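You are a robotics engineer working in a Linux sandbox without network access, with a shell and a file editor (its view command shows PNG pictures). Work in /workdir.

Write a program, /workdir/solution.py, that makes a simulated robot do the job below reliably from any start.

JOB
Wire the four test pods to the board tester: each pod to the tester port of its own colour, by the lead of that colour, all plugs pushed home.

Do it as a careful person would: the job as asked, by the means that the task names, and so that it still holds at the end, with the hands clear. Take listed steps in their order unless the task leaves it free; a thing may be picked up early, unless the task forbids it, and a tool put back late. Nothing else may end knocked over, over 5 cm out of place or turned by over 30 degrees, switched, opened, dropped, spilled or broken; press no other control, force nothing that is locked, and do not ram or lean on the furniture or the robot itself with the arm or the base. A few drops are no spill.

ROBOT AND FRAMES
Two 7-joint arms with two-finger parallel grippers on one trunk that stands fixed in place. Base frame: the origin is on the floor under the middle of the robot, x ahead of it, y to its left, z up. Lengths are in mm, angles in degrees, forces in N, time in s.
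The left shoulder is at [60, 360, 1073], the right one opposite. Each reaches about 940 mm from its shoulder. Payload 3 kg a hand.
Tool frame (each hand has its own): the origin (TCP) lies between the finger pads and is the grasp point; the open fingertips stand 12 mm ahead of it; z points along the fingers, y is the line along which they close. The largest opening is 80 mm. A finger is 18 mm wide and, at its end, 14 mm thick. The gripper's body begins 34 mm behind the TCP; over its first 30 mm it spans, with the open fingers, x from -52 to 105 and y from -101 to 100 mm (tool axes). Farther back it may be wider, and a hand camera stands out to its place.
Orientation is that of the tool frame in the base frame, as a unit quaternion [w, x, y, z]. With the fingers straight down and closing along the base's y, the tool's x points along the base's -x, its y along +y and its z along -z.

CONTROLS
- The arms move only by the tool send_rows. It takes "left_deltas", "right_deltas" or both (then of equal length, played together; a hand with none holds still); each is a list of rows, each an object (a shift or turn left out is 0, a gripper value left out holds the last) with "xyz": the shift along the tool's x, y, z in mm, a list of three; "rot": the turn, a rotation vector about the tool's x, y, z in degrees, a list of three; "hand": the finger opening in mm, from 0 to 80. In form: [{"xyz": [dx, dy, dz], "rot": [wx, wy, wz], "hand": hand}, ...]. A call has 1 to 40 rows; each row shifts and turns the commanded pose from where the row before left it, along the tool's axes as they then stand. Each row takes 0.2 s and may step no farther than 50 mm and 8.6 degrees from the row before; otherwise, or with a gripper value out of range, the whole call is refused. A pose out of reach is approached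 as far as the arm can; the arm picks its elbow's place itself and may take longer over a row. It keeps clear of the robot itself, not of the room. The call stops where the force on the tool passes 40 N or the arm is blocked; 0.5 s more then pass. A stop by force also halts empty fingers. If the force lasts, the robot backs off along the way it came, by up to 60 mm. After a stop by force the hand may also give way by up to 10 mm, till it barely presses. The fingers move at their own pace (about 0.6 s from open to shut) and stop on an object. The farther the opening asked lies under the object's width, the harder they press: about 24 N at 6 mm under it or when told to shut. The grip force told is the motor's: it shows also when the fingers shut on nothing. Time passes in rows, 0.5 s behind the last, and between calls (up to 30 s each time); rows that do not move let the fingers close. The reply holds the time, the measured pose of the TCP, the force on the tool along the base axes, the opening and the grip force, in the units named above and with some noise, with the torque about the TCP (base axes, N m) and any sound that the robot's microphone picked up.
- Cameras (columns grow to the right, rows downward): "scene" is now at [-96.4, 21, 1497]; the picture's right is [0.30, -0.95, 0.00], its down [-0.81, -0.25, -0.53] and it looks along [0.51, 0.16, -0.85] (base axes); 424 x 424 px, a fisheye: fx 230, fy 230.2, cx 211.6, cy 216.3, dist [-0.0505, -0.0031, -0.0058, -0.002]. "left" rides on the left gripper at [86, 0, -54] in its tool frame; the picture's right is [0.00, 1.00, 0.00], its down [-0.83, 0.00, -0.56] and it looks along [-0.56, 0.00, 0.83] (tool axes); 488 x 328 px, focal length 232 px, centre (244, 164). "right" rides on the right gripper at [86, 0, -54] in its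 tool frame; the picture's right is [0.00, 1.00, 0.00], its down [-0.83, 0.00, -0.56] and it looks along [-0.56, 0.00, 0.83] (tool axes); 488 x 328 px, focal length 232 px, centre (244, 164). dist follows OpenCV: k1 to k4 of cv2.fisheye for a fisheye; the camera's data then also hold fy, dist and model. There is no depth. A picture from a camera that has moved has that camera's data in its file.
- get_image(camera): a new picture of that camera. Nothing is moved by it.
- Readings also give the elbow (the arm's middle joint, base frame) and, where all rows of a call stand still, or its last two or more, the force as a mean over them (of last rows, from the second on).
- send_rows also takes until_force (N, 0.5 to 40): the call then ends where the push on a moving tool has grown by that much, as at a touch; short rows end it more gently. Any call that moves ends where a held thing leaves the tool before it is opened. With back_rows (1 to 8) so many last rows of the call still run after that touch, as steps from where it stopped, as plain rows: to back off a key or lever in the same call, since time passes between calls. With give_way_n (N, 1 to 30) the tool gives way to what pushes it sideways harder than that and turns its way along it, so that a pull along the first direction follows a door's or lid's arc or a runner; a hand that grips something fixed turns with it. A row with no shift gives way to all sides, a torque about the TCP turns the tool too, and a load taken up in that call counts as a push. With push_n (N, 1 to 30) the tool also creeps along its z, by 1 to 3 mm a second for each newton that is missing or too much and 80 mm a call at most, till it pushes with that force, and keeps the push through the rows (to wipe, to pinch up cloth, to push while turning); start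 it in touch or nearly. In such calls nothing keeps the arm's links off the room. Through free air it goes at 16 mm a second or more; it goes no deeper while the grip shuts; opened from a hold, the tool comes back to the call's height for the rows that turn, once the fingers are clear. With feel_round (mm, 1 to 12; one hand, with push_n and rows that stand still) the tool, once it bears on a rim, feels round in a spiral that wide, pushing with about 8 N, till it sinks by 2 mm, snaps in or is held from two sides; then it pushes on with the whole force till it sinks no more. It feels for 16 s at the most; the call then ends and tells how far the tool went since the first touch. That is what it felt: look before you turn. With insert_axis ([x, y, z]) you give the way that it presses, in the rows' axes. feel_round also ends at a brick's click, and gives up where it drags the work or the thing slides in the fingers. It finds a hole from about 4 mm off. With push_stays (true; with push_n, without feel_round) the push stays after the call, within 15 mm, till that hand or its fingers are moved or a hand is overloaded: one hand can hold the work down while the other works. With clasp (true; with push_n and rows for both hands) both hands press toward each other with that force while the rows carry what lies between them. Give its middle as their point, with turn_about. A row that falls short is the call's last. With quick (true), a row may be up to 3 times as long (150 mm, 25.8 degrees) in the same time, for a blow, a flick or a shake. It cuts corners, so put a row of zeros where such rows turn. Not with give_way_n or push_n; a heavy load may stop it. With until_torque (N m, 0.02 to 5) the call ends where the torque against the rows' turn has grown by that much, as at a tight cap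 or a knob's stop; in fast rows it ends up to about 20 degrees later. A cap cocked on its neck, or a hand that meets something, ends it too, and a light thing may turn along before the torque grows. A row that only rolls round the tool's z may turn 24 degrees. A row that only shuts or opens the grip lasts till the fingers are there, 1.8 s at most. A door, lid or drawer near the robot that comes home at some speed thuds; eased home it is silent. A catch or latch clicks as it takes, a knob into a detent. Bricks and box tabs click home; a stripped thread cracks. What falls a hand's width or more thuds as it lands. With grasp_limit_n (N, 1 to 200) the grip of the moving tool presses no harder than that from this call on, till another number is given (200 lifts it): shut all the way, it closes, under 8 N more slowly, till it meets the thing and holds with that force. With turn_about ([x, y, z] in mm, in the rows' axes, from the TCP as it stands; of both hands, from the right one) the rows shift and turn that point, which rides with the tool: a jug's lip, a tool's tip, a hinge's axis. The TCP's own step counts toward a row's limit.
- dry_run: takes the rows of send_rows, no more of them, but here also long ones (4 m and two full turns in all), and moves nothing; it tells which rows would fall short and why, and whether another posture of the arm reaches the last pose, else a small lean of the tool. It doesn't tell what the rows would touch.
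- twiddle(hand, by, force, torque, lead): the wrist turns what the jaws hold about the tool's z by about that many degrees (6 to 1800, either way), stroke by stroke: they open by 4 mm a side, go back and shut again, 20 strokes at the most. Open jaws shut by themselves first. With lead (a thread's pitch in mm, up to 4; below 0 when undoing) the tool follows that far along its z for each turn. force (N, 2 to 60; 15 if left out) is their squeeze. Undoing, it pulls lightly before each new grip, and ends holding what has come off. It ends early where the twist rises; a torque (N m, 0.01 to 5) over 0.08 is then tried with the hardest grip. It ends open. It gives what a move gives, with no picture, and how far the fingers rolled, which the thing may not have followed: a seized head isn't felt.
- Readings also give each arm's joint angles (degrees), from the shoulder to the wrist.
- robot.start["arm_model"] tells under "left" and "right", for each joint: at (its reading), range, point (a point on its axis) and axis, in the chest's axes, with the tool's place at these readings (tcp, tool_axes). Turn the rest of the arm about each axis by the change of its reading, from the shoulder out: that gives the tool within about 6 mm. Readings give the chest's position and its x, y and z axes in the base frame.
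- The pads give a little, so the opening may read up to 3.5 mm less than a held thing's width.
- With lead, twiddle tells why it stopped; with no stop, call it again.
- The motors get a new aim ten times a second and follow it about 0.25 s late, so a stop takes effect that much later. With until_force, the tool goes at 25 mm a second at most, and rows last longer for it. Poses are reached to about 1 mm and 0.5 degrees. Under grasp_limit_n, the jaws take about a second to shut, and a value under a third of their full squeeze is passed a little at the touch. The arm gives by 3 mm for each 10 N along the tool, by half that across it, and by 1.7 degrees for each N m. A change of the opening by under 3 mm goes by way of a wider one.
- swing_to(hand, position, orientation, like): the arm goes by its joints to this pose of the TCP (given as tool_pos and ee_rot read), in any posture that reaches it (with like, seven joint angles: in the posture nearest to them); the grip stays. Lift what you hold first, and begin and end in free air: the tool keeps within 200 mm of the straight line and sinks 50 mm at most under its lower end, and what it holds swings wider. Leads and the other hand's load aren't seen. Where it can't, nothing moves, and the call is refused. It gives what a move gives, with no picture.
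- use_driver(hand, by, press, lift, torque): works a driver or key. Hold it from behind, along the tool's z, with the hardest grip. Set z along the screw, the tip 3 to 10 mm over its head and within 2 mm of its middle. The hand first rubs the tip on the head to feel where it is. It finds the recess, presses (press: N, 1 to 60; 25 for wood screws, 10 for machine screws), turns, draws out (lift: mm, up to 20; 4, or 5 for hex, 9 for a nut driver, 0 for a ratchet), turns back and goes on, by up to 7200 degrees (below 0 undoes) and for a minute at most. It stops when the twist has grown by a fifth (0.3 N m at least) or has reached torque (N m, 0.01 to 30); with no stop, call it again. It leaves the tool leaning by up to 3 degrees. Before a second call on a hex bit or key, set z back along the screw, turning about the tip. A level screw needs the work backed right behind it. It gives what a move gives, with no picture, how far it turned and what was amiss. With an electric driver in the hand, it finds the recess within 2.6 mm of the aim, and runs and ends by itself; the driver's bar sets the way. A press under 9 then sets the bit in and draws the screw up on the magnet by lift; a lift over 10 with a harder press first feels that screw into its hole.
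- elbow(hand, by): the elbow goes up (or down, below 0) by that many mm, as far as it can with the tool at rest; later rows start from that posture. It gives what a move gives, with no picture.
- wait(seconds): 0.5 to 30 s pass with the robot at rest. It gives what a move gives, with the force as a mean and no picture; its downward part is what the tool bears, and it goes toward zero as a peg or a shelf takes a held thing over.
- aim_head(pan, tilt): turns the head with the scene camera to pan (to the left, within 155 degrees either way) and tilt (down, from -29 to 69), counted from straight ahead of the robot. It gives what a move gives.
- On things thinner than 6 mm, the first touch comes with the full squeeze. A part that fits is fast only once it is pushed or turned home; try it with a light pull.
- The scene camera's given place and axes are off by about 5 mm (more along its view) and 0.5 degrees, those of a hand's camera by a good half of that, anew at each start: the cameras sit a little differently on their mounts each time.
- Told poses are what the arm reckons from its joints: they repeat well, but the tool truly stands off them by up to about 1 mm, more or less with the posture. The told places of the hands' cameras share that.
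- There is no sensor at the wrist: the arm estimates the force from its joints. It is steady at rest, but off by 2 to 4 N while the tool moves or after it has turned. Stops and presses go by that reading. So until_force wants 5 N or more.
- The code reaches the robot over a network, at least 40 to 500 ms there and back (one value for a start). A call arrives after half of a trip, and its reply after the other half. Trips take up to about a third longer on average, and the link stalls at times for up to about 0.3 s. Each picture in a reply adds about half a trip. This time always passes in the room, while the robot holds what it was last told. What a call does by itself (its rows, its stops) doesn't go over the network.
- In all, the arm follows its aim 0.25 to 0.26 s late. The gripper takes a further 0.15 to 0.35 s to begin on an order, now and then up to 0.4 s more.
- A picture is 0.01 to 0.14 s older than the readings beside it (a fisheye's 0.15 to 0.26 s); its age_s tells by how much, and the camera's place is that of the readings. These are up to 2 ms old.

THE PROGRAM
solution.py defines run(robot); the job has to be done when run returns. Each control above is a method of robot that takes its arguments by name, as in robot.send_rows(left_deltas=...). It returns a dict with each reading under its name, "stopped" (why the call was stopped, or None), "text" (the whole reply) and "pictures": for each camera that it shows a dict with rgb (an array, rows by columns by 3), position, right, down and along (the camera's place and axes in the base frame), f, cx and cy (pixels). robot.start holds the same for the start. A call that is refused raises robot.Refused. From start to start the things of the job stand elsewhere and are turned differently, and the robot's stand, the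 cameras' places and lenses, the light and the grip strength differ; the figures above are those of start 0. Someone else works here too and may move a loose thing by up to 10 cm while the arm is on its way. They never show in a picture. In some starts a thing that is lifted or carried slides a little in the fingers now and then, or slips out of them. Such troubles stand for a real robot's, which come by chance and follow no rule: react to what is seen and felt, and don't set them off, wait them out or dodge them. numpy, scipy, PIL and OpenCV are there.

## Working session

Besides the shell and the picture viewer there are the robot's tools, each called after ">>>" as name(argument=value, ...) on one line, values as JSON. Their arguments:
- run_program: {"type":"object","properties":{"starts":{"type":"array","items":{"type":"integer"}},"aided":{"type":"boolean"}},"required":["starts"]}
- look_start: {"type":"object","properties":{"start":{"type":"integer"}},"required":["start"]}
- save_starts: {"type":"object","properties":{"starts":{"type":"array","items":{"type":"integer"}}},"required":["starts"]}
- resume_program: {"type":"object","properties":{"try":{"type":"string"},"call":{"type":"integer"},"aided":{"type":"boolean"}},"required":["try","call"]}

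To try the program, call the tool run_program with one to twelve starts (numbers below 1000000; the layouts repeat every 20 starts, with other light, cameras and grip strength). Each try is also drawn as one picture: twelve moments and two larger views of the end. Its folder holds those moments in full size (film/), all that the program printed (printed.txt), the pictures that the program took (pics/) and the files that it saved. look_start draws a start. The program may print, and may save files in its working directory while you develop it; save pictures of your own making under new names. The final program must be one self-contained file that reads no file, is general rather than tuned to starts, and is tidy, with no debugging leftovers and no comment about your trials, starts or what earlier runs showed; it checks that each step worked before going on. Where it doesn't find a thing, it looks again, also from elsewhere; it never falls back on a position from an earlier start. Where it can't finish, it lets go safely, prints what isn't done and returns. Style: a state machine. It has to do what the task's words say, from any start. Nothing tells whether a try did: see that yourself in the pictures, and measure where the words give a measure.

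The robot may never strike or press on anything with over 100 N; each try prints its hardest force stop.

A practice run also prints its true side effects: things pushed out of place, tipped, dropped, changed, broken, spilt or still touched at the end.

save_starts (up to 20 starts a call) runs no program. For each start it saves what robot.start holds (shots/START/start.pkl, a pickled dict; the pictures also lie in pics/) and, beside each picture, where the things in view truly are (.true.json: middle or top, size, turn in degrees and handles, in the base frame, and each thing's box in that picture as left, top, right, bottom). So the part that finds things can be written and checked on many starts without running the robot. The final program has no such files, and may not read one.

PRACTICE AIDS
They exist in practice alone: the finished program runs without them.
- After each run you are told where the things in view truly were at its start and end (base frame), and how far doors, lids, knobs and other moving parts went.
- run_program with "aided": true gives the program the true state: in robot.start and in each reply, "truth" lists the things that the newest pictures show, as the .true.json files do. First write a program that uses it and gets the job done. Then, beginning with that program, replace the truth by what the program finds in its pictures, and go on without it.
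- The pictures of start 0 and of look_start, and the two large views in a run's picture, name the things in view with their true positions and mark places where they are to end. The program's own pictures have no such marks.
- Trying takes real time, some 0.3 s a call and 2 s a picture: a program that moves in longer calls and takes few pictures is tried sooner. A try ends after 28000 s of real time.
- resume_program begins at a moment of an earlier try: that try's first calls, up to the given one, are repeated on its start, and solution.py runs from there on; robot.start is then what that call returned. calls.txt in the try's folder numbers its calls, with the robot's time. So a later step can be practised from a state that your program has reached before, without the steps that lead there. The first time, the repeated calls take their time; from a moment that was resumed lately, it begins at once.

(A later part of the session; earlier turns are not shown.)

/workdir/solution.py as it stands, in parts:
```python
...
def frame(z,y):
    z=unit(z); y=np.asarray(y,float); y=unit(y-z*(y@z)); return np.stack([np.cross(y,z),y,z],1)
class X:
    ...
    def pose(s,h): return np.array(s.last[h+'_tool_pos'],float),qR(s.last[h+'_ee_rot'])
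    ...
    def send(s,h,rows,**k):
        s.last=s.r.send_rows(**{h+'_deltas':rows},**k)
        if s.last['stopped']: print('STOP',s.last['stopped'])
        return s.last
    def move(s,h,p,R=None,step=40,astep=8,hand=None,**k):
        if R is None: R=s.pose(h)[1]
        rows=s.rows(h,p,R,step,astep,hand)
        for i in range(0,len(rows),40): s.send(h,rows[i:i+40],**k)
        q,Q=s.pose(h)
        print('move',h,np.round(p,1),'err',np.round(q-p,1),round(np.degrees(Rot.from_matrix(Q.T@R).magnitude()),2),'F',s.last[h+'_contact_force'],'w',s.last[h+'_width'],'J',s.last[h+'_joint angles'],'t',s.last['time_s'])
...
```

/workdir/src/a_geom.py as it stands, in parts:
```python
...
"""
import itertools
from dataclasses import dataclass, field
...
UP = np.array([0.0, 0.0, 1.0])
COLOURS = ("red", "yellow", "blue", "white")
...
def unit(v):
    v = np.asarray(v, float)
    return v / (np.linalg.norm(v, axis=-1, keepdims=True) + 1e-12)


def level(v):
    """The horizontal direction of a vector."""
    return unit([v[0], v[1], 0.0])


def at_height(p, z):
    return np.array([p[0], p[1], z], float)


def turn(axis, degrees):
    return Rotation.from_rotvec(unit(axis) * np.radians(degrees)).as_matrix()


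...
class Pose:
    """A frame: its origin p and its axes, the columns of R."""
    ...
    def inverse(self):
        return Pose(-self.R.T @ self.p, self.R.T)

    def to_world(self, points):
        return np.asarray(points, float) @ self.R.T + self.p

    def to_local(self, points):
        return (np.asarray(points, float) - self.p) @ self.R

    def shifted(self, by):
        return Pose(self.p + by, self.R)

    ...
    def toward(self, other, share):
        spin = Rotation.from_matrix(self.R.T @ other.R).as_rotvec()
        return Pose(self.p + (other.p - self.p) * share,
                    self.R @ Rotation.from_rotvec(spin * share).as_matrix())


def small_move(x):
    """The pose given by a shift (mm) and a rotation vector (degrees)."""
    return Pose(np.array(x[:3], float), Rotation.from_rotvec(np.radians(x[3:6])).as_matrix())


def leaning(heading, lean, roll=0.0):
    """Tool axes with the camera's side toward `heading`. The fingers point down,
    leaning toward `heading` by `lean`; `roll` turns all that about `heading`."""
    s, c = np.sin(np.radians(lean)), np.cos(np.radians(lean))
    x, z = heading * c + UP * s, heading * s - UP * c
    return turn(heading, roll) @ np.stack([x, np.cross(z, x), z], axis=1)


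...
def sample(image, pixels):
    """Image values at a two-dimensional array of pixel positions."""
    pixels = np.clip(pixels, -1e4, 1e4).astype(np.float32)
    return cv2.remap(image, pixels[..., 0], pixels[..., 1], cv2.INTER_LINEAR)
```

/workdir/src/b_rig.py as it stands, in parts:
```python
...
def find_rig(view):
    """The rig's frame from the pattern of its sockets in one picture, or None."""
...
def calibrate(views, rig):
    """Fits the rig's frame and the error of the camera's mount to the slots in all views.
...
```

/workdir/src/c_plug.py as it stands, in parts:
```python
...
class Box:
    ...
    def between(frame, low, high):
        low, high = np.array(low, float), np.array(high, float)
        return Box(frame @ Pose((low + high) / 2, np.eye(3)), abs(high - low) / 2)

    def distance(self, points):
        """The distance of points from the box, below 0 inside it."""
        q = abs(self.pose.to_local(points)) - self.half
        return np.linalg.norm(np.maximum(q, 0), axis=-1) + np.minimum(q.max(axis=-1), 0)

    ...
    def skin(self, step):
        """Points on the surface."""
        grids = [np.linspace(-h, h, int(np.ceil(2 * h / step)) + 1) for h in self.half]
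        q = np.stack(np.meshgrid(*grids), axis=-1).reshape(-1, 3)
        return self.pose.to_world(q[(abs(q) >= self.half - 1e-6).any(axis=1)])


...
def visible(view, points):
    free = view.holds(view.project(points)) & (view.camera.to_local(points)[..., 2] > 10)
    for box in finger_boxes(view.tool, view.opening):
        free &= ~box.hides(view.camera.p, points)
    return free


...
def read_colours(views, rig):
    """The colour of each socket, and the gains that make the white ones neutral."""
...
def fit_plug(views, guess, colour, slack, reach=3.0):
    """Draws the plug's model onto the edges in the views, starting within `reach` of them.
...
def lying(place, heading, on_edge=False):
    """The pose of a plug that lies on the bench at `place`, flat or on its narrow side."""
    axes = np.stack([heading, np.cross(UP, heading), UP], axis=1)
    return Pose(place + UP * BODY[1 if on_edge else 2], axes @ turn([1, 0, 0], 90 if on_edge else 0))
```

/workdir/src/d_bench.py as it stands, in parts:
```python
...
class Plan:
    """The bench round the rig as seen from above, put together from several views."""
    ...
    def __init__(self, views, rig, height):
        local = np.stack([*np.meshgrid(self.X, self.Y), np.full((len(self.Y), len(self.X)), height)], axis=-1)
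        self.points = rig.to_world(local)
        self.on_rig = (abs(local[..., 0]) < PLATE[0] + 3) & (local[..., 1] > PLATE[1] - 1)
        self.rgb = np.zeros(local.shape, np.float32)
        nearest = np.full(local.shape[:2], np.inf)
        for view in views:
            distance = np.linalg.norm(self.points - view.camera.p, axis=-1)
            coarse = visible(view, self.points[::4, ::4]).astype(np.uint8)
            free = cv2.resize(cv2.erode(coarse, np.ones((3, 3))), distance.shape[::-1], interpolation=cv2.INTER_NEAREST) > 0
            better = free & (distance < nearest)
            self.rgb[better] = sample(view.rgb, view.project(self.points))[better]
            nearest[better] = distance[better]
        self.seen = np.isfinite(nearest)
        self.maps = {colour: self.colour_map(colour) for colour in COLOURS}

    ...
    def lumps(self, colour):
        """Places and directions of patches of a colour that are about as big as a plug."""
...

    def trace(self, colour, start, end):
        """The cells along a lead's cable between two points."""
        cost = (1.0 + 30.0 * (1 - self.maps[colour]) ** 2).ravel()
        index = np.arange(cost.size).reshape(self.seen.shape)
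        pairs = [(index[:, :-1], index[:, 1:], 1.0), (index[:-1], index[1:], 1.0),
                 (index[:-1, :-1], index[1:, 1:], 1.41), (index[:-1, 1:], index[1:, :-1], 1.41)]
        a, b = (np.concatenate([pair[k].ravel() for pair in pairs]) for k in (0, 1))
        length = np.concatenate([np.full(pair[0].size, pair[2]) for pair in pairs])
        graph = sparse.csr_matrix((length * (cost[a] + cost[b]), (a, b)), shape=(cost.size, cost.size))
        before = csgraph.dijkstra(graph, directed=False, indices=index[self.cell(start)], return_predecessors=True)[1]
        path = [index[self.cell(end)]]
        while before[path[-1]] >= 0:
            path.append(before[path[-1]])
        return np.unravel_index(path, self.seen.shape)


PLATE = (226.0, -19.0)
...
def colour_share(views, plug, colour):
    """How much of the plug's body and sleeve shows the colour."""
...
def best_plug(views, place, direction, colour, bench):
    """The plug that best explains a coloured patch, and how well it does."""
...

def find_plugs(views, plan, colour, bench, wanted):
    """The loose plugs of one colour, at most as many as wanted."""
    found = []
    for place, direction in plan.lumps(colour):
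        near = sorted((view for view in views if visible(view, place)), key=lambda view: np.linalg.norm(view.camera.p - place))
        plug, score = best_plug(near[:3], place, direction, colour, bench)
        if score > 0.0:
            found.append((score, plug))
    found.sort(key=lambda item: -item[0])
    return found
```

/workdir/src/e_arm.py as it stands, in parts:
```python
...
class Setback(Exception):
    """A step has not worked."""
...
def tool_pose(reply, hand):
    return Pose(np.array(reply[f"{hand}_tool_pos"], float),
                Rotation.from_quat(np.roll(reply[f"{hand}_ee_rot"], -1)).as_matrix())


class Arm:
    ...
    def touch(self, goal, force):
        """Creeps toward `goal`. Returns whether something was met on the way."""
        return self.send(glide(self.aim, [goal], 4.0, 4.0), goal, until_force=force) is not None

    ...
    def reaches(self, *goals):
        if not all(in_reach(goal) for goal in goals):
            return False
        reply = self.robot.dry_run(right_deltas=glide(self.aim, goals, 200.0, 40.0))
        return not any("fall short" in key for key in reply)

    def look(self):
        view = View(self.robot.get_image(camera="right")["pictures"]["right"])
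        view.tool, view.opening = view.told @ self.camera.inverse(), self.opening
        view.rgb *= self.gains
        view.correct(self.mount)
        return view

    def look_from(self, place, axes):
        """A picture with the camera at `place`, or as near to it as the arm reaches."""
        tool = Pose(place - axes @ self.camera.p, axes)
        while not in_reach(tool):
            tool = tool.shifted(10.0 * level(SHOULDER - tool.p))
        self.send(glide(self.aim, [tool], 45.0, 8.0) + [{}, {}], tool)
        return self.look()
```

View /workdir/v/a.png

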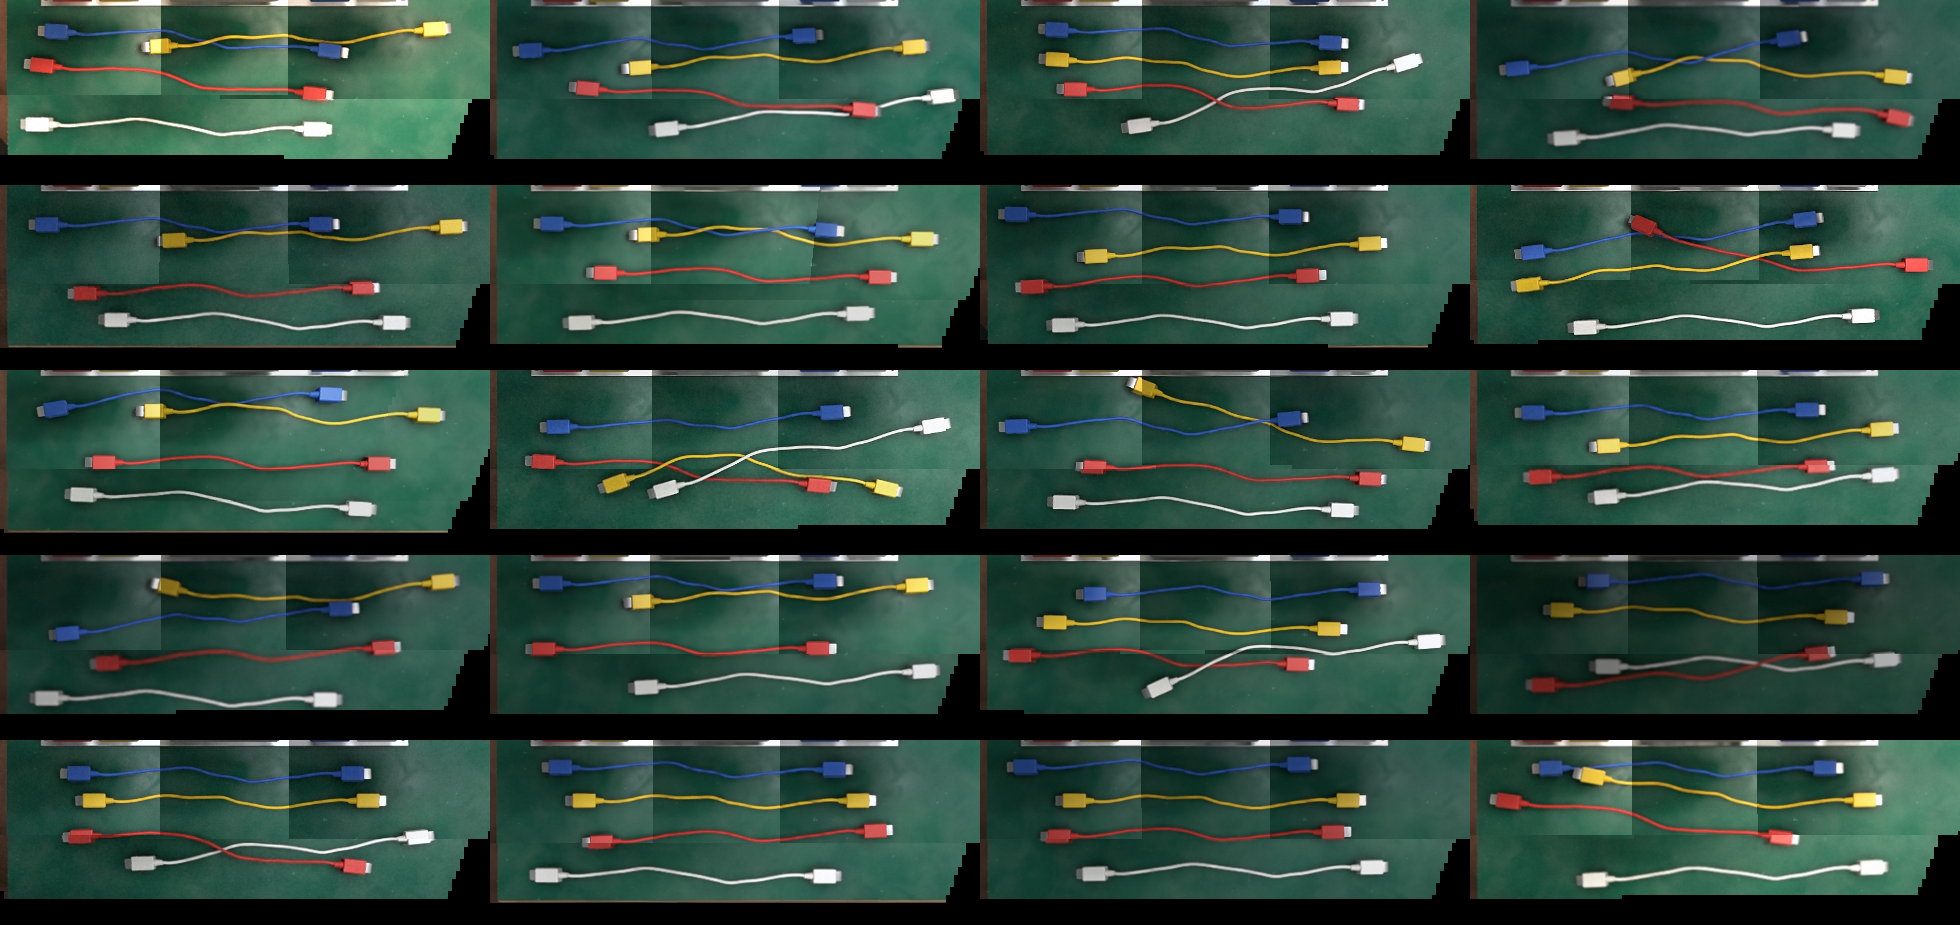

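```bash
cd /workdir && python3 - <<'E'
s=open('src/d_bench.py').read()
a=s.index('def find_plugs')
s=s[:a]+'''def find_plugs(views, plan, colour, bench, wanted):
    """The loose plugs of one colour, at most as many as wanted."""
    found = []
    for place, direction in plan.lumps(colour) if wanted else ():
        near = sorted((view for view in views if visible(view, place)), key=lambda view: np.linalg.norm(view.camera.p - place))
        plug, score = best_plug(near[:3], place, direction, colour, bench)
        if score > 0.3:
            found.append((score, plug))
    found.sort(key=lambda item: -item[0])
    return [plug for _, plug in found[:wanted]]


def refit(views, guess, colour, slack, shifts=(0.0,)):
    """The plug near a guess, tried at several shifts along its length, and how well it fits."""
    fits = [fit_plug(views, guess @ small_move([shift, 0, 0, 0, 0, 0]), colour, slack) for shift in shifts]
    return max(((plug, found * colour_share(views, plug, colour)) for plug, found in fits), key=lambda fit: fit[1])
'''
s=s.replace('''    def trace(self, colour, start, end):''','''    def others(self, colour):
        return np.max([self.maps[other] for other in COLOURS if other != colour], axis=0)

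    def clutter(self, colour, points):
        """How much of the bench under these points is covered by leads of other colours."""
        local = self.rig.to_local(points)
        return float(sample(self.others(colour).astype(np.float32), (local[None, :, :2] - [self.X[0], self.Y[0]]) / self.STEP).mean())

    def buried(self, colour, plugs):
        """For what length other leads lie on this one."""
        cells = self.trace(colour, *(plug.to_world(TAIL_END) for plug in plugs))
        return float(np.clip(self.others(colour)[cells] - self.maps[colour][cells], 0, 1).sum()) * self.STEP

    def trace(self, colour, start, end):''')
s=s.replace("        self.points = rig.to_world(local)\n","        self.rig, self.points = rig, rig.to_world(local)\n").replace("PLATE[1] - 1)","PLATE[1] - 3)")
open('src/d_bench.py','w').write(s)
E
cat > src/f_grips.py <<'E'


# ---------------------------------------------------------------- grips and room for the hand

PICK_LEAN = 49.0
CAGE = 25.0
GRIP_BACK = 5.0
PLUG_WIDTH = 16.1
SEATED_AXES = np.stack([-UP, [1.0, 0.0, 0.0], [0.0, -1.0, 0.0]], axis=1)

HAND = np.concatenate([Box.between(ORIGIN, low, high).skin(7.0) for low, high in (
    ((-28, -100, -105), (28, 100, -37)), ((-52, -20, -84), (-28, 20, -48)),
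    ((28, -25, -95), (100, 25, -54)), ((-45, -45, -210), (45, 45, -105)))])
FINGER = np.concatenate([Box.between(ORIGIN, low, high).skin(4.0) for low, high in (
    ((-9, 0, -12), (9, 14, 12.3)), ((-11, 4, -24), (11, 21, -12)), ((-12, 8, -37), (12, 26, -24)))])


def finger_points(tool, opening):
    finger = FINGER + [0.0, opening / 2, 0.0]
    return tool.to_world(np.concatenate([finger, finger * [1, -1, 1]]))


def seated_pose(rig, socket):
    return rig @ Pose(SOCKETS[socket] + UP * BODY[0], SEATED_AXES)


def rig_boxes(rig):
    """The plate, the tester, the pods with the boards behind them, and all that stands beyond."""
    spans = [((-PLATE[0], PLATE[1], 0), (PLATE[0], 80, 7)), ((-76, -13, 0), (76, 80, 28)),
             ((-215, 18, 0), (215, 80, 40)), ((-900, 150, 0), (900, 600, 200))]
    spans += [((x - 26, -16, 0), (x + 26, 80, 22)) for x in SOCKETS[abs(SOCKETS[:, 0]) > 100, 0]]
    return [Box.between(rig, low, high) for low, high in spans]


class Room:
    """What the hand must not touch: the bench, the rig, and seated and loose plugs."""

    def __init__(self, rig, seated, loose):
        self.bench = rig.p[2]
        self.boxes = rig_boxes(rig)
        self.boxes += [Box.between(seated_pose(rig, socket), (-40, -9, -6), (14, 9, 6)) for socket in seated]
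        self.boxes += [Box.between(plug, (-20, -8.5, -5.5), (20, 8.5, 5.5)) for plug in loose]

    def clearance(self, points):
        return min(box.distance(points).min() for box in self.boxes)

    def admits(self, tool, opening, margin=3.0):
        hand = tool.to_world(HAND)
        return (hand[:, 2].min() > self.bench + margin and self.clearance(hand) > margin
                and self.clearance(finger_points(tool, opening)) > margin - 2.5)


def underside(plug):
    """The height of the lowest point of a plug's body, where the fingers take it."""
    return plug.to_world([-GRIP_BACK, 0, 0])[2] - abs(plug.R[2, 1:]) @ BODY[1:]


def grip_on(plug, bench, lean, gap, roll=0.0, reverse=False):
    """The tool's pose for gripping a lying plug, with the fingertips `gap` above its underside.
    The camera's side is toward the plug's tip, or toward its tail if `reverse`."""
    pitch = np.degrees(np.arcsin(plug.R[2, 0]))
    heading = level(plug.R[:, 0]) * (-1 if reverse else 1)
    axes = leaning(heading, lean + np.clip(pitch, -15.0, 2.0) if lean else 0.0, roll)
    drop = -finger_points(Pose(np.zeros(3), axes), CAGE)[:, 2].min()
    floor = bench if underside(plug) < bench + 1.5 else underside(plug) - 1.5
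    tool = Pose(at_height(plug.to_world([-GRIP_BACK, 0, 0]), floor + gap + drop), axes)
    return tool.shifted(axes[:, 1] * ((plug.p - tool.p) @ axes[:, 1]))


def squared(held):
    """A plug's pose in the tool's frame once the pads have centred and straightened it."""
    x, y = unit(held.R[:, 0] * [1, 0, 1]), np.array([0.0, -1.0, 0.0])
    return Pose(held.p * [1, 0, 1], np.stack([x, y, np.cross(x, y)], axis=1))


def lies_flat(plug):
    return abs(plug.R[2, 2]) > np.cos(np.radians(28.0))


def staging_places(plug, colour, plan, anchor):
    """Poses in which the plug might be laid down in front of the rig, the best first.
    `anchor` is where its other end is plugged in, or None."""
    rig, options = plan.rig, []
    here, along = rig.to_local(plug.p), level(plug.R[:, 0] @ rig.R)
    bearing = np.degrees(np.arctan2(along[0], -along[1]))
    footprint = np.array([[x, y, 0.0] for x in range(-22, 23, 4) for y in range(-24, 25, 3) if abs(y) < 14 or x < 10])
    for x, y, angle in itertools.product(range(-220, 281, 20), range(-190, -99, 10), range(-105, 106, 15)):
        cost = np.hypot(x - here[0], y - here[1]) + 0.8 * abs(angle - bearing)
        if cost > 260:
            continue
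        place = lying(rig.to_world([x, y, 0.0]), rig.R @ turn(UP, angle) @ [0.0, -1.0, 0.0])
        if anchor is not None and np.linalg.norm((place.to_world([-60.0, 0, 0]) - anchor)[:2]) > 205:
            continue
        options.append((cost + 500.0 * plan.clutter(colour, place.to_world(footprint)), place))
    return [place for _, place in sorted(options, key=lambda option: option[0])]
E
cat > src/g_job.py <<'E'


# ---------------------------------------------------------------- the job

class State(enum.Enum):
    SURVEY = enum.auto()
    CHOOSE = enum.auto()
    APPROACH = enum.auto()
    STAGE = enum.auto()
    GRIP = enum.auto()
    CARRY = enum.auto()
    INSERT = enum.auto()
    RELEASE = enum.auto()
    RECOVER = enum.auto()
    CHECK = enum.auto()
    FINISH = enum.auto()
    DONE = enum.auto()


@dataclass
class Task:
    """The plug in work: where it lies and, once gripped, how it sits in the tool's frame."""
    colour: str
    socket: int
    plug: Pose
    held: Pose = None
    views: list = field(default_factory=list)


X, Y = np.eye(3)[:2]
LEFT_PARK = np.array([330.0, 560.0, 1130.0])
LOOKOUTS = ((400, 100, 1180), (370, -100, 1180), (500, 0, 1230), (420, 250, 1200), (500, -250, 1200))
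# Views of the rig: the camera's place in the rig's frame, its side's heading and the fingers' lean.
RIG_VIEWS = (((160, -110, 205), -Y, 10), ((0, -110, 205), -Y, 10), ((-160, -110, 205), -Y, 10),
             ((-120, -40, 225), -X, 25), ((20, -40, 225), -X, 25), ((0, -190, 150), -Y, -25),
             ((-20, -40, 225), X, 25), ((120, -40, 225), X, 25))
NEARBY = (5.0, 5.0, 2.0, 6.0, 6.0, 15.0)
IN_HAND = (5.0, 0.3, 2.5, 1.5, 6.0, 1.5)
SAFE_HEIGHT = 120.0
MOST_SETBACKS = 25


class Job:
    def __init__(self, robot):
        self.robot, self.arm = robot, Arm(robot)
        self.rig = self.colours = self.plan = self.task = None
        self.seated, self.loose = set(), {}
        self.setbacks = 0

    def step(self, state):
        try:
            return getattr(self, state.name.lower())()
        except (Setback, self.robot.Refused) as setback:
            print(f"{state.name.lower()}: {setback}")
            self.setbacks += 1
            return State.RECOVER

    # ---- helpers

    @property
    def bench(self):
        return self.rig.p[2]

    def sockets(self, colour):
        return [socket for socket, name in enumerate(self.colours) if name == colour]

    def open_sockets(self, colour):
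        return [socket for socket in self.sockets(colour) if socket not in self.seated]

    def anchor(self):
        """Where the other end of the lead in work is plugged in, or None."""
        done = self.seated.intersection(self.sockets(self.task.colour))
        return self.rig.to_world(SOCKETS[done.pop()]) if done else None

    def room(self):
        return Room(self.rig, self.seated, [plug for plugs in self.loose.values() for plug in plugs])

    def view_from(self, place, heading, lean):
        return self.arm.look_from(self.rig.to_world(place), self.rig.R @ leaning(heading, lean))

    def rise(self, height=SAFE_HEIGHT):
        aim = self.arm.aim
        if aim.p[2] < self.bench + height - 1:
            self.arm.move(Pose(at_height(aim.p, self.bench + height), aim.R))

    def watch(self, shifts=(0.0,)):
        """Looks at the lying plug from where the hand is and updates its pose."""
        task, view = self.task, self.arm.look()
        plug, score = refit([view], task.plug, task.colour, NEARBY, shifts)
        if score < 0.35:
            raise Setback(f"the {task.colour} plug is not where it was")
        both, agreed = refit(task.views[-1:] + [view], plug, task.colour, (5.0, 5.0, 4.0, 8.0, 10.0, 15.0))
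        task.plug = both if agreed > 0.8 * score else plug
        task.views.append(view)

    def descend(self, tool):
        """Brings the open fingers down round the plug."""
        if self.arm.aim.p[2] > tool.p[2] + 16:
            self.arm.move(tool.shifted(16.0 * UP))
        if self.arm.touch(tool, 10.0) and self.arm.pose.p[2] > tool.p[2] + 2.5:
            raise Setback("the fingers met something above the plug")

    def close_on_plug(self, widths):
        self.arm.grip(0.0)
        if not widths[0] < self.arm.opening < widths[1]:
            found = self.arm.opening
            self.arm.grip(CAGE)
            raise Setback(f"the fingers closed to {found:.1f} mm, which is no plug")

    def check_grip(self):
        """Looks at the plug between the fingers and updates how it sits there."""
        task, view = self.task, self.arm.look()
        plug, score = refit([view], view.tool @ task.held, task.colour, IN_HAND, (0.0, -4.0, 4.0))
        if score < 0.35 or abs(self.arm.opening - PLUG_WIDTH) > 1.5:
            raise Setback(f"the {task.colour} plug has slipped")
        task.held = squared(view.tool.inverse() @ plug)

    def home_pose(self):
        """The tool's pose with the held plug pushed home."""
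        return seated_pose(self.rig, self.task.socket) @ self.task.held.inverse()

    # ---- states

    def survey(self):
        left = tool_pose(self.robot.start, "left")
        self.robot.send_rows(left_deltas=[{"xyz": ((LEFT_PARK - left.p) @ left.R / 10).tolist()}] * 10)
        for place in LOOKOUTS:
            self.rig = find_rig(self.arm.look_from(np.array(place, float), leaning(-X, 5.0)))
            if self.rig is None:
                continue
            views = [self.view_from(*view) for view in RIG_VIEWS]
            self.rig, mount, counts, spread = calibrate(views, self.rig)
            self.colours, gains = read_colours(views, self.rig)
            if counts.min() >= 2 and spread < 0.4 and self.colours:
                self.arm.mount, self.arm.gains = mount, gains
                return State.CHOOSE
        print("the tester and its pods were not found")
        return State.FINISH

    def choose(self):
        if len(self.seated) == len(SOCKETS):
            return State.CHECK
        side = 1 if self.rig.to_local(self.arm.aim.p)[0] > 0 else -1
        views = [self.view_from((x * side, -150, 240), -Y, 14) for x in (170, 0, -170)]
        self.plan = Plan(views, self.rig, 5.0)
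        self.loose = {colour: find_plugs(views, self.plan, colour, self.bench, len(self.open_sockets(colour)))
                      for colour in COLOURS}
        begun = [colour for colour in COLOURS if len(self.open_sockets(colour)) == len(self.loose[colour]) == 1]
        whole = [colour for colour in COLOURS if len(self.loose[colour]) == 2]
        if begun:
            colour, index = begun[0], 0
        elif whole:
            colour = min(whole, key=self.turn_of)
            self.loose[colour].sort(key=lambda plug: self.rig.to_local(plug.p)[0])
            stretch = [np.linalg.norm(plug.to_world(TAIL_END) - self.rig.to_world(SOCKETS[socket]))
                       for plug, socket in zip(self.loose[colour][::-1], self.sockets(colour))]
            index = int(np.argmin(stretch))
        else:
            raise Setback("no loose plug was found")
        self.task = Task(colour, self.open_sockets(colour)[index], self.loose[colour].pop(index))
        return State.APPROACH

    def turn_of(self, colour):
        """Leads that lie on top go first, then those next to the rig."""
        plugs = self.loose[colour]
        buried = self.plan.buried(colour, plugs)
        return 40.0 * buried * (buried > 1.5) - np.mean([self.rig.to_local(plug.p)[1] for plug in plugs])

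    def leaning_grip(self, plug, room):
        """The grip from which the plug can be pushed home, or None where the hand has no room for it."""
        tool = grip_on(plug, self.bench, PICK_LEAN, 2.0)
        if lies_flat(plug) and room.admits(tool, CAGE) and self.arm.reaches(tool.shifted(60.0 * UP), tool):
            return tool
        return None

    def upright_grip(self, plug, room):
        """A grip from above that is good enough to move the plug, or None."""
        for roll, reverse, lean in itertools.product((0, 10, -10, 18, -18), (False, True), (0, 15, -15, 30)):
            tool = grip_on(plug, self.bench, lean, 2.0, roll, reverse)
            if room.admits(tool, CAGE) and self.arm.reaches(tool.shifted(60.0 * UP), tool):
                return tool
        return None

    def approach(self):
        task, room = self.task, self.room()
        tool = self.leaning_grip(task.plug, room)
        first = self.upright_grip(task.plug, room) or tool
        if first is None:
            raise Setback(f"the hand has no room at the {task.colour} plug")
        self.arm.move(first.shifted(SAFE_HEIGHT * UP), first.shifted(45.0 * UP), opening=CAGE)
        self.watch((0.0, -4.0, 4.0))
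        if tool is None:
            return State.STAGE
        self.arm.move(tool.shifted(40.0 * UP))
        return State.GRIP

    def stage(self):
        task, room = self.task, self.room()
        tool = self.upright_grip(task.plug, room)
        if tool is None:
            raise Setback(f"the hand has no room at the {task.colour} plug")
        held = tool.inverse() @ lying(at_height(task.plug.p, underside(task.plug)), level(task.plug.R[:, 0]))
        for place in staging_places(task.plug, task.colour, self.plan, self.anchor()):
            goal = (place @ held.inverse()).shifted(1.0 * UP)
            if (room.clearance(Box(place, BODY).skin(6.0)) > 8.0 and room.admits(goal, CAGE)
                    and room.admits(grip_on(place, self.bench, PICK_LEAN, 2.0), CAGE, 7.0)
                    and self.arm.reaches(goal.shifted(25.0 * UP), goal) and self.leaning_grip(place, room)):
                break
        else:
            raise Setback(f"there is no free place for the {task.colour} plug")
        self.descend(tool)
        self.close_on_plug((9.0, 19.0))
        task.held = held
        self.arm.move(tool.shifted(22.0 * UP), goal.shifted(22.0 * UP), goal.shifted(8.0 * UP), step=25.0)
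        self.arm.touch(goal, 8.0)
        self.arm.grip(CAGE)
        task.plug, task.held, task.views = place, None, []
        self.watch((0.0, -5.0, 5.0))
        if goal.R[:, 0] @ place.R[:, 0] < 0:
            self.rise()
            return State.APPROACH
        tool = grip_on(task.plug, self.bench, PICK_LEAN, 2.0)
        self.arm.move(self.arm.aim.toward(tool, 0.5).shifted(3.0 * UP), tool.shifted(2.0 * UP))
        return State.GRIP

    def grip(self):
        task = self.task
        self.watch((0.0, -4.0, 4.0))
        tool = grip_on(task.plug, self.bench, PICK_LEAN, 2.0)
        if not lies_flat(task.plug) or not self.room().admits(tool, CAGE, 1.0):
            raise Setback(f"the {task.colour} plug lies badly")
        self.descend(tool)
        self.close_on_plug((PLUG_WIDTH - 1.5, PLUG_WIDTH + 1.5))
        task.held = squared(self.arm.pose.inverse() @ task.plug)
        return State.CARRY

    def carry(self):
        arm, front = self.arm, -self.rig.R[:, 1]
        lifted = Pose(at_height(arm.aim.p, self.bench + 85.0), arm.aim.R)
        gate = self.home_pose().shifted(65.0 * front + 45.0 * UP)
        arm.move(lifted, gate, step=30.0)
        self.check_grip()
        hover = self.home_pose().shifted(14.0 * UP)
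        arm.move(hover.shifted(35.0 * front + 4.0 * UP), hover, step=15.0)
        return State.INSERT

    def insert(self):
        arm = self.arm
        self.check_grip()
        home = self.home_pose()
        arm.move(home.shifted(12.0 * UP))
        arm.touch(home.shifted(3.0 * UP), 7.0)
        search = {} if arm.pose.p[2] < home.p[2] + 5.0 else {"feel_round": 4.0}
        arm.send([{}] * (2 if search else 10), None, push_n=22.0, insert_axis=(-UP @ arm.aim.R).tolist(), **search)
        arm.aim = arm.pose
        if "snap" not in arm.reply.get("heard", ""):
            raise Setback(f"the {self.task.colour} plug has not snapped in")
        return State.RELEASE

    def release(self):
        arm = self.arm
        arm.grip(19.6)
        self.seated.add(self.task.socket)
        self.task = None
        back = arm.aim.shifted(-30.0 * self.rig.R[:, 1] + 3.0 * UP)
        arm.move(back, step=10.0)
        arm.move(back.shifted(-70.0 * self.rig.R[:, 1] + 60.0 * UP))
        return State.CHOOSE

    def recover(self):
        if self.setbacks > 3:
            return State.FINISH
        if self.task and self.task.held:
            return State.FINISH
        self.task = None
        self.rise()
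        return State.CHOOSE

    def check(self):
        return State.FINISH

    def finish(self):
        for socket in range(len(SOCKETS)):
            if socket not in self.seated:
                print(f"not done: socket {socket + 1} from the left has no plug")
        return State.DONE


def run(robot):
    job, state = Job(robot), State.SURVEY
    while state is not State.DONE:
        state = job.step(state)
E
sed -i 's/^import itertools/import enum\nimport itertools/' src/a_geom.py
cat > hooks.py <<'E'


# ======================= dev hooks
import pickle as _pk, time as _tm, traceback as _tb
class _Rec:
    def __init__(s,r): s._r=r; s.start=r.start; s.Refused=r.Refused; s.log=[]; s.pics=0; s.truth=[]
    def __getattr__(s,n):
        def call(**k):
            o=getattr(s._r,n)(**k)
            s.log.append((n,k,{a:b for a,b in o.items() if a!='pictures'},{c:{a:b for a,b in p.items() if a!='rgb'} for c,p in o['pictures'].items()}))
            if n=='get_image': s.pics+=1; s.truth=o.get('truth',[])
            return o
        return call
_J=[None]
def _r(v,n=1): return np.round(np.asarray(v,float),n).tolist()
def _ypr(P):
    R=_J[0].rig.R.T@P.R; x=R[:,0]; return _r(np.degrees([np.arctan2(x[0],-x[1]),np.arcsin(x[2]),np.arctan2(R[2,1],R[2,2])]),0)
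def _pl(P): return f'{_r(_J[0].rig.to_local(P.p))} {_ypr(P)}'
def _err(P,colour):
    c=[t for t in _J[0].robot.truth if t['name']==colour+' plug']
    if not c: return ''
    t=min(c,key=lambda t:np.linalg.norm(np.array(t['centre'])-P.p))
    return f"err{_r((P.to_world([-.5,0,0])-t['centre'])@P.R)} tilt {t['tilt']}"
def _wrap(cls,name,after):
    f=getattr(cls,name)
    def g(s,*a,**k):
        try: o=f(s,*a,**k)
        except Setback: after(s,None,*a,**k); raise
        after(s,o,*a,**k); return o
    setattr(cls,name,g)
_refit=refit; _S=[]
def refit(*a,**k):
    o=_refit(*a,**k); _S.append(round(o[1],2)); return o
def _sc():
    o=list(_S); _S.clear(); return o
_wrap(Job,'watch',lambda s,o,*a,**k:print(f'   watch p{s.robot.pics}',_sc(),_pl(s.task.plug),_err(s.task.plug,s.task.colour)))
def _cg(s,o):
    h=s.task.held; print(f'   held p{s.robot.pics}',_sc(),'tcp in plug',_r(h.inverse().p),'lean',_r(np.degrees(np.arctan2(h.R[2,0],h.R[0,0]))),'w',s.arm.opening,_err(s.arm.pose@h,s.task.colour))
_wrap(Job,'check_grip',_cg)
def _snd(s,o,rows,goal,**k):
    j=_J[0]
    if j.rig is None: return
    if k or o or _VERBOSE:
        F=np.array(s.reply['right_contact_force'])@j.rig.R
        print(f'   #{len(j.robot.log)}',list(k),'at',_r(j.rig.to_local(s.pose.p)),'off',_r((s.pose.p-goal.p)@j.rig.R) if goal else '','F',_r(F,0),'w',s.opening,s.reply.get('heard',''),(o or '')[:110])
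_wrap(Arm,'send',_snd)
_VERBOSE=False
_step=Job.step
def _st(s,state):
    _J[0]=s; n=_step(s,state); t=s.task
    print(f"{state.name}>{n.name} #{len(s.robot.log)} p{s.robot.pics} t{s.arm.reply['time_s']:.0f}",f'{t.colour} {t.socket} {_pl(t.plug)}' if t and state.name in('CHOOSE','STAGE') else '',_r(s.arm.reply['right_joint angles'],0) if state.name in('GRIP','INSERT') else '')
    if state.name=='CHOOSE' and t: print('   loose',{c:[_r(s.rig.to_local(p.p)[:2],0) for p in v] for c,v in s.loose.items() if v})
    return n
Job.step=_st
_run=run
def run(robot):
    rec=_Rec(robot)
    try: _run(rec)
    finally: _pk.dump((robot.start,rec.log),open('log.pkl','wb'))
E
cat > build.sh <<'E'
#!/bin/bash
cd /workdir; cat src/[a-z]_*.py > solution.py
[ "$1" = final ] || cat hooks.py >> solution.py
python3 -c "import solution" && wc -l solution.py
E
chmod +x build.sh; ./build.sh
```

```text
1145 solution.py
```

>>> run_program(starts=[17], aided=true)

```text
start 17: the program ran to its end; ended at 251 s after 164 calls; force stops 0; side effects: test lead yellow a is still touched; picture: runs/012_start17/film.png
truly, at the start (base frame, mm): white lead middle [434.0, 25.0, 763.0]; white plug middle [314.0, 146.0, 765.0], turned -135.0 degrees; white plug middle [554.0, -96.0, 765.0], turned -135.0 degrees; red lead middle [515.0, 14.0, 763.0]; red plug middle [640.0, -101.0, 765.0], turned -133.0 degrees; yellow lead middle [531.0, 60.0, 763.0]; yellow plug middle [652.0, -60.0, 765.0], turned -135.0 degrees; blue lead middle [538.0, 109.0, 763.0]; blue plug middle [658.0, -13.0, 765.0], turned -135.0 degrees; hand brush middle [686.0, 304.0, 799.0], turned 143.0 degrees; scorched mouse shell middle [905.0, -14.0, 774.0], turned 107.0 degrees
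truly, at the end (base frame, mm): white lead middle [434.0, 25.0, 763.0]; white plug middle [314.0, 146.0, 765.0], turned -135.0 degrees; white plug middle [554.0, -96.0, 765.0], turned -135.0 degrees; red lead middle [510.0, 12.0, 763.0]; red plug middle [387.0, 130.0, 765.0], turned -141.0 degrees; red plug middle [637.0, -103.0, 765.0], turned -133.0 degrees; yellow lead middle [568.0, 126.0, 816.0]; yellow plug middle [451.0, 110.0, 765.0], turned -117.0 degrees; yellow plug middle [627.0, 100.0, 803.0], turned 135.0 degrees; blue lead middle [598.0, 131.0, 829.0]; blue plug middle [630.0, 16.0, 765.0], turned -152.0 degrees; hand brush middle [686.0, 304.0, 799.0], turned 143.0 degrees
8 yellow 1 [-86.2, -112.6, 5.4] [-57.0, 0.0, 0.0] 
   loose {'red': [[-142.0, -139.0], [200.0, -128.0]], 'white': [[-207.0, -181.0], [135.0, -182.0]]}
   watch p34 [0.8, 0.8] [-85.9, -112.3, 4.3] [-57.0, 3.0, -1.0] err[-0.2, -1.6, -0.8] tilt 90
APPROACH>STAGE #114 p34 t184  
   #119 ['until_force'] at [-81.7, -109.1, 13.8] off [0.1, 0.5, -0.5] F [0.0, 0.0, 0.0] w 25.4  
   #122 ['until_force'] at [-74.7, -110.7, 16.2] off [0.5, 0.6, -0.7] F [-0.0, 0.0, -0.0] w 16.4  
   watch p35 [0.08] [-80.0, -110.0, 5.5] [-105.0, 0.0, 0.0] err[-2.2, -1.2, 0.5] tilt 90
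stage: the yellow plug is not where it was
STAGE>RECOVER #124 p35 t196 yellow 1 [-80.0, -110.0, 5.5] [-105.0, 0.0, 0.0] 
RECOVER>CHOOSE #125 p35 t197  
CHOOSE>APPROACH #131 p38 t206 yellow 1 [-86.8, -112.7, 5.0] [-59.0, 0.0, -0.0] 
   loose {'red': [[-143.0, -139.0], [199.0, -128.0]], 'white': [[-207.0, -181.0], [135.0, -182.0]]}
   watch p39 [0.81, 0.81] [-86.5, -112.5, 4.4] [-58.0, 3.0, -1.0] err[0.2, -0.8, -0.7] tilt 90
APPROACH>STAGE #134 p39 t212  
   #139 ['until_force'] at [-82.1, -109.1, 13.1] off [0.2, 0.8, -1.2] F [-0.0, 0.0, -0.0] w 25.4  
   #142 ['until_force'] at [-74.9, -110.8, 15.9] off [0.3, 0.5, -0.9] F [-0.0, 0.0, 0.0] w 16.4  
   watch p40 [0.09] [-80.0, -110.0, 5.5] [-105.0, 0.0, 0.0] err[-2.2, -1.2, -0.5] tilt 90
stage: the yellow plug is not where it was
STAGE>RECOVER #144 p40 t223 yellow 1 [-80.0, -110.0, 5.5] [-105.0, 0.0, 0.0] 
RECOVER>CHOOSE #145 p40 t225  
CHOOSE>APPROACH #151 p43 t233 yellow 1 [-85.9, -112.1, 4.7] [-62.0, 0.0, -1.0] 
   loose {'red': [[-143.0, -139.0], [199.0, -129.0]], 'white': [[-207.0, -181.0], [135.0, -182.0]]}
   watch p44 [0.79, 0.79] [-85.4, -111.7, 4.2] [-62.0, 3.0, -1.0] err[0.1, -1.6, -0.9] tilt 90
APPROACH>STAGE #154 p44 t240  
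   #159 ['until_force'] at [-80.2, -108.4, 13.2] off [0.7, 0.9, -1.1] F [0.0, -0.0, 0.0] w 25.4  
   #162 ['until_force'] at [-74.5, -110.8, 15.4] off [0.7, 0.5, -1.5] F [0.0, -1.0, -1.0] w 16.4  
   watch p45 [0.08] [-80.0, -110.0, 5.5] [-105.0, 0.0, 0.0] err[-3.1, -0.7, 0.5] tilt 90
stage: the yellow plug is not where it was
STAGE>RECOVER #164 p45 t251 yellow 1 [-80.0, -110.0, 5.5] [-105.0, 0.0, 0.0] 
RECOVER>FINISH #164 p45 t251  
not done: socket 1 from the left has no plug
not done: socket 2 from the left has no plug
not done: socket 4 from the left has no plug
not done: socket 5 from the left has no plug
not done: socket 7 from the left has no plug
not done: socket 8 from the left has no plug
FINISH>DONE #164 p45 t251
```

```bash
cd /workdir && head -c 7000 runs/012_start17/printed.txt
```

```text
SURVEY>CHOOSE #19 p9 t30  
CHOOSE>APPROACH #25 p12 t40 blue 2 [-192.1, -46.8, 4.8] [-91.0, -0.0, -1.0] 
   loose {'red': [[-141.0, -139.0], [200.0, -125.0]], 'yellow': [[-163.0, -88.0], [179.0, -88.0]], 'blue': [[149.0, -50.0]], 'white': [[-207.0, -181.0], [135.0, -182.0]]}
   watch p13 [0.51, 0.52] [-189.7, -47.2, 1.8] [-91.0, 2.0, -2.0] err[-1.0, -0.4, -3.2] tilt 90
APPROACH>STAGE #28 p13 t48  
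   #33 ['until_force'] at [-185.1, -46.9, 14.6] off [-0.3, 0.4, 0.3] F [-0.0, 0.0, 1.0] w 24.6  
   #36 ['until_force'] at [-198.2, -115.5, 18.6] off [-0.7, 0.1, -0.9] F [0.0, 1.0, 1.0] w 16.4  
   watch p14 [0.68, 0.69] [-201.6, -118.4, 6.3] [-38.0, -6.0, 1.0] err[-1.4, -2.0, -1.8] tilt 81
STAGE>GRIP #39 p14 t63 blue 2 [-201.6, -118.4, 6.3] [-38.0, -6.0, 1.0] 
   watch p15 [0.53, 0.54] [-202.3, -119.7, 6.9] [-39.0, -9.0, -1.0] err[0.1, -1.7, -1.1] tilt 81
   #41 ['until_force'] at [-199.7, -115.7, 17.7] off [-0.5, 0.2, -0.1] F [0.0, 1.0, -0.0] w 25.4  
GRIP>CARRY #42 p15 t66  [31.0, 59.0, 30.0, 81.0, 3.0, 73.0, 46.0]
   held p16 [0.52] tcp in plug [-5.6, 0.0, 10.2] lean 47.1 w 16.4 err[0.3, 0.4, -0.9] tilt 1
CARRY>INSERT #45 p16 t73  
   held p17 [0.47] tcp in plug [-5.8, 0.0, 10.0] lean 47.4 w 16.4 err[0.2, 0.0, -1.3] tilt 2
   #48 ['until_force'] at [-48.3, -0.9, 56.2] off [-0.3, 0.1, 5.4] F [1.0, -0.0, 1.0] w 16.4  stopped in row 3 (right hand): the force on the tool changed by as much as was asked; the commanded pose now l
   #49 ['push_n', 'insert_axis', 'feel_round'] at [-46.6, -0.7, 47.2] off  F [0.0, -0.0, 1.0] w 16.4 snap stopped in row 2 (right hand): it sank and bears again, or is held from two sides; the commanded pose is now t
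INSERT>RELEASE #49 p17 t82  [68.0, 55.0, -34.0, 103.0, -44.0, -28.0, 61.0]
RELEASE>CHOOSE #52 p17 t87  
CHOOSE>APPROACH #58 p20 t94 yellow 5 [178.3, -87.9, 5.1] [91.0, -1.0, 1.0] 
   loose {'red': [[-141.0, -139.0], [199.0, -125.0]], 'yellow': [[-163.0, -88.0]], 'white': [[-206.0, -181.0], [135.0, -182.0]]}
   watch p21 [0.88, 0.88] [179.0, -88.2, 5.7] [90.0, 4.0, -0.0] err[-1.2, 0.0, 0.7] tilt 90
APPROACH>STAGE #61 p21 t102  
   #66 ['until_force'] at [174.0, -88.3, 14.1] off [-0.0, -0.1, -0.2] F [-1.0, -0.0, 1.0] w 25.4  
   #69 ['until_force'] at [234.9, -111.1, 16.0] off [-0.3, 0.2, 0.5] F [-0.0, 0.0, 0.0] w 16.4  
   watch p22 [0.56, 0.54] [239.5, -109.3, 5.3] [101.0, 2.0, -1.0] err[-1.4, 0.4, 0.3] tilt 90
STAGE>GRIP #72 p22 t116 yellow 5 [239.5, -109.3, 5.3] [101.0, 2.0, -1.0] 
   watch p23 [0.61, 0.54] [240.2, -109.2, 5.6] [101.0, 2.0, 1.0] err[-0.8, 0.4, 0.6] tilt 90
   #74 ['until_force'] at [235.1, -110.1, 16.8] off [-0.1, 0.0, 0.1] F [-0.0, 0.0, 0.0] w 25.4  
GRIP>CARRY #75 p23 t118  [21.0, 45.0, 9.0, 104.0, -92.0, 48.0, -43.0]
   held p24 [0.61] tcp in plug [-5.1, 0.0, 12.7] lean 47.4 w 16.4 err[0.4, -0.8, -0.5] tilt 1
CARRY>INSERT #78 p24 t127  
   held p25 [0.53] tcp in plug [-5.0, 0.0, 13.3] lean 47.0 w 16.4 err[0.0, -0.5, -1.4] tilt 2
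   #81 ['until_force'] at [49.0, -4.4, 53.4] off [1.0, -0.0, 3.4] F [0.0, -0.0, -0.0] w 16.4  stopped in row 3 (right hand): the force on the tool changed by as much as was asked; the commanded pose now l
   #82 ['push_n', 'insert_axis', 'feel_round'] at [48.7, -5.2, 46.6] off  F [1.0, -1.0, 1.0] w 16.4 snap stopped in row 2 (right hand): it sank and bears again, or is held from two sides; the commanded pose is now t
INSERT>RELEASE #82 p25 t138  [29.0, 49.0, 10.0, 110.0, -1.0, -23.0, -11.0]
RELEASE>CHOOSE #85 p25 t143  
CHOOSE>APPROACH #91 p28 t150 yellow 1 [-94.8, -95.8, 4.9] [-49.0, 0.0, -1.0] 
   loose {'red': [[200.0, -129.0], [-141.0, -139.0]], 'white': [[-206.0, -181.0], [135.0, -182.0]]}
   watch p29 [0.77, 0.77] [-95.0, -95.7, 4.8] [-50.0, 2.0, -0.0] err[0.3, -1.7, -1.2] tilt 90
APPROACH>STAGE #94 p29 t155  
   #99 ['until_force'] at [-90.9, -92.6, 13.4] off [0.3, -0.1, -0.9] F [1.0, 1.0, 0.0] w 25.4  
   #102 ['until_force'] at [-75.0, -111.1, 16.0] off [0.2, 0.2, -0.2] F [1.0, 0.0, 0.0] w 16.4  
   watch p30 [0.08] [-80.0, -110.0, 5.5] [-105.0, 0.0, 0.0] err[-2.7, -2.0, -0.5] tilt 90
stage: the yellow plug is not where it was
STAGE>RECOVER #104 p30 t168 yellow 1 [-80.0, -110.0, 5.5] [-105.0, 0.0, 0.0] 
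RECOVER>CHOOSE #105 p30 t170  
CHOOSE>APPROACH #111 p33 t178 yellow 1 [-86.2, -112.6, 5.4] [-57.0, 0.0, 0.0] 
   loose {'red': [[-142.0, -139.0], [200.0, -128.0]], 'white': [[-207.0, -181.0], [135.0, -182.0]]}
   watch p34 [0.8, 0.8] [-85.9, -112.3, 4.3] [-57.0, 3.0, -1.0] err[-0.2, -1.6, -0.8] tilt 90
APPROACH>STAGE #114 p34 t184  
   #119 ['until_force'] at [-81.7, -109.1, 13.8] off [0.1, 0.5, -0.5] F [0.0, 0.0, 0.0] w 25.4  
   #122 ['until_force'] at [-74.7, -110.7, 16.2] off [0.5, 0.6, -0.7] F [-0.0, 0.0, -0.0] w 16.4  
   watch p35 [0.08] [-80.0, -110.0, 5.5] [-105.0, 0.0, 0.0] err[-2.2, -1.2, 0.5] tilt 90
stage: the yellow plug is not where it was
STAGE>RECOVER #124 p35 t196 yellow 1 [-80.0, -110.0, 5.5] [-105.0, 0.0, 0.0] 
RECOVER>CHOOSE #125 p35 t197  
CHOOSE>APPROACH #131 p38 t206 yellow 1 [-86.8, -112.7, 5.0] [-59.0, 0.0, -0.0] 
   loose {'red': [[-143.0, -139.0], [199.0, -128.0]], 'white': [[-207.0, -181.0], [135.0, -182.0]]}
   watch p39 [0.81, 0.81] [-86.5, -112.5, 4.4] [-58.0, 3.0, -1.0] err[0.2, -0.8, -0.7] tilt 90
APPROACH>STAGE #134 p39 t212  
   #139 ['until_force'] at [-82.1, -109.1, 13.1] off [0.2, 0.8, -1.2] F [-0.0, 0.0, -0.0] w 25.4  
   #142 ['until_force'] at [-74.9, -110.8, 15.9] off [0.3, 0.5, -0.9] F [-0.0, 0.0, 0.0] w 16.4  
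   watch p40 [0.09] [-80.0, -110.0, 5.5] [-105.0, 0.0, 0.0] err[-2.2, -1.2, -0.5] tilt 90
stage: the yellow plug is not where it was
STAGE>RECOVER #144 p40 t223 yellow 1 [-80.0, -110.0, 5.5] [-105.0, 0.0, 0.0] 
RECOVER>CHOOSE #145 p40 t225  
CHOOSE>APPROACH #151 p43 t233 yellow 1 [-85.9, -112.1, 4.7] [-62.0, 0.0, -1.0] 
   loose {'red': [[-143.0, -139.0], [199.0, -129.0]], 'white': [[-207.0, -181.0], [135.0, -182.0]]}
   watch p44 [0.79, 0.79] [-85.4, -111.7, 4.2] [-62.0, 3.0, -1.0] err[0.1, -1.6, -0.9] tilt 90
APPROACH>STAGE #154 p44 t240  
   #159 ['until_force'] at [-80.2, -108.4, 13.2] off [0.7, 0.9, -1.1] F [0.0, -0.0, 0.0] w 25.4  
   #162 ['until_force'] at [-74.5, -110.8, 15.4] off [0.7, 0.5, -1.5] F [0.0, -1.0, -1.0] w 16.4  
   watch p45 [0.08] [-80.0, -110.0, 5.5] [-105.0, 0.0, 0.0] err[-3.1, -0.7, 0.5] tilt 90
stage: the yellow plug is not where it was
STAGE>RECOVER #164 p45 t251 yellow 1 [-80.0, -110.0, 5.5] [-105.0, 0.0, 0.0] 
RECOVER>FINISH #164 p45 t251  
not done: socket 1 from the left has no plug
not done: socket 2 from the left has no plug
not done: socket 4 from the left has no plug
not done: socket 5 from the left has no plug
not done: socket 7 from the left has no plug
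not done: socket 8 from the left has no plug
FINISH>DONE #164 p45 t251  
```

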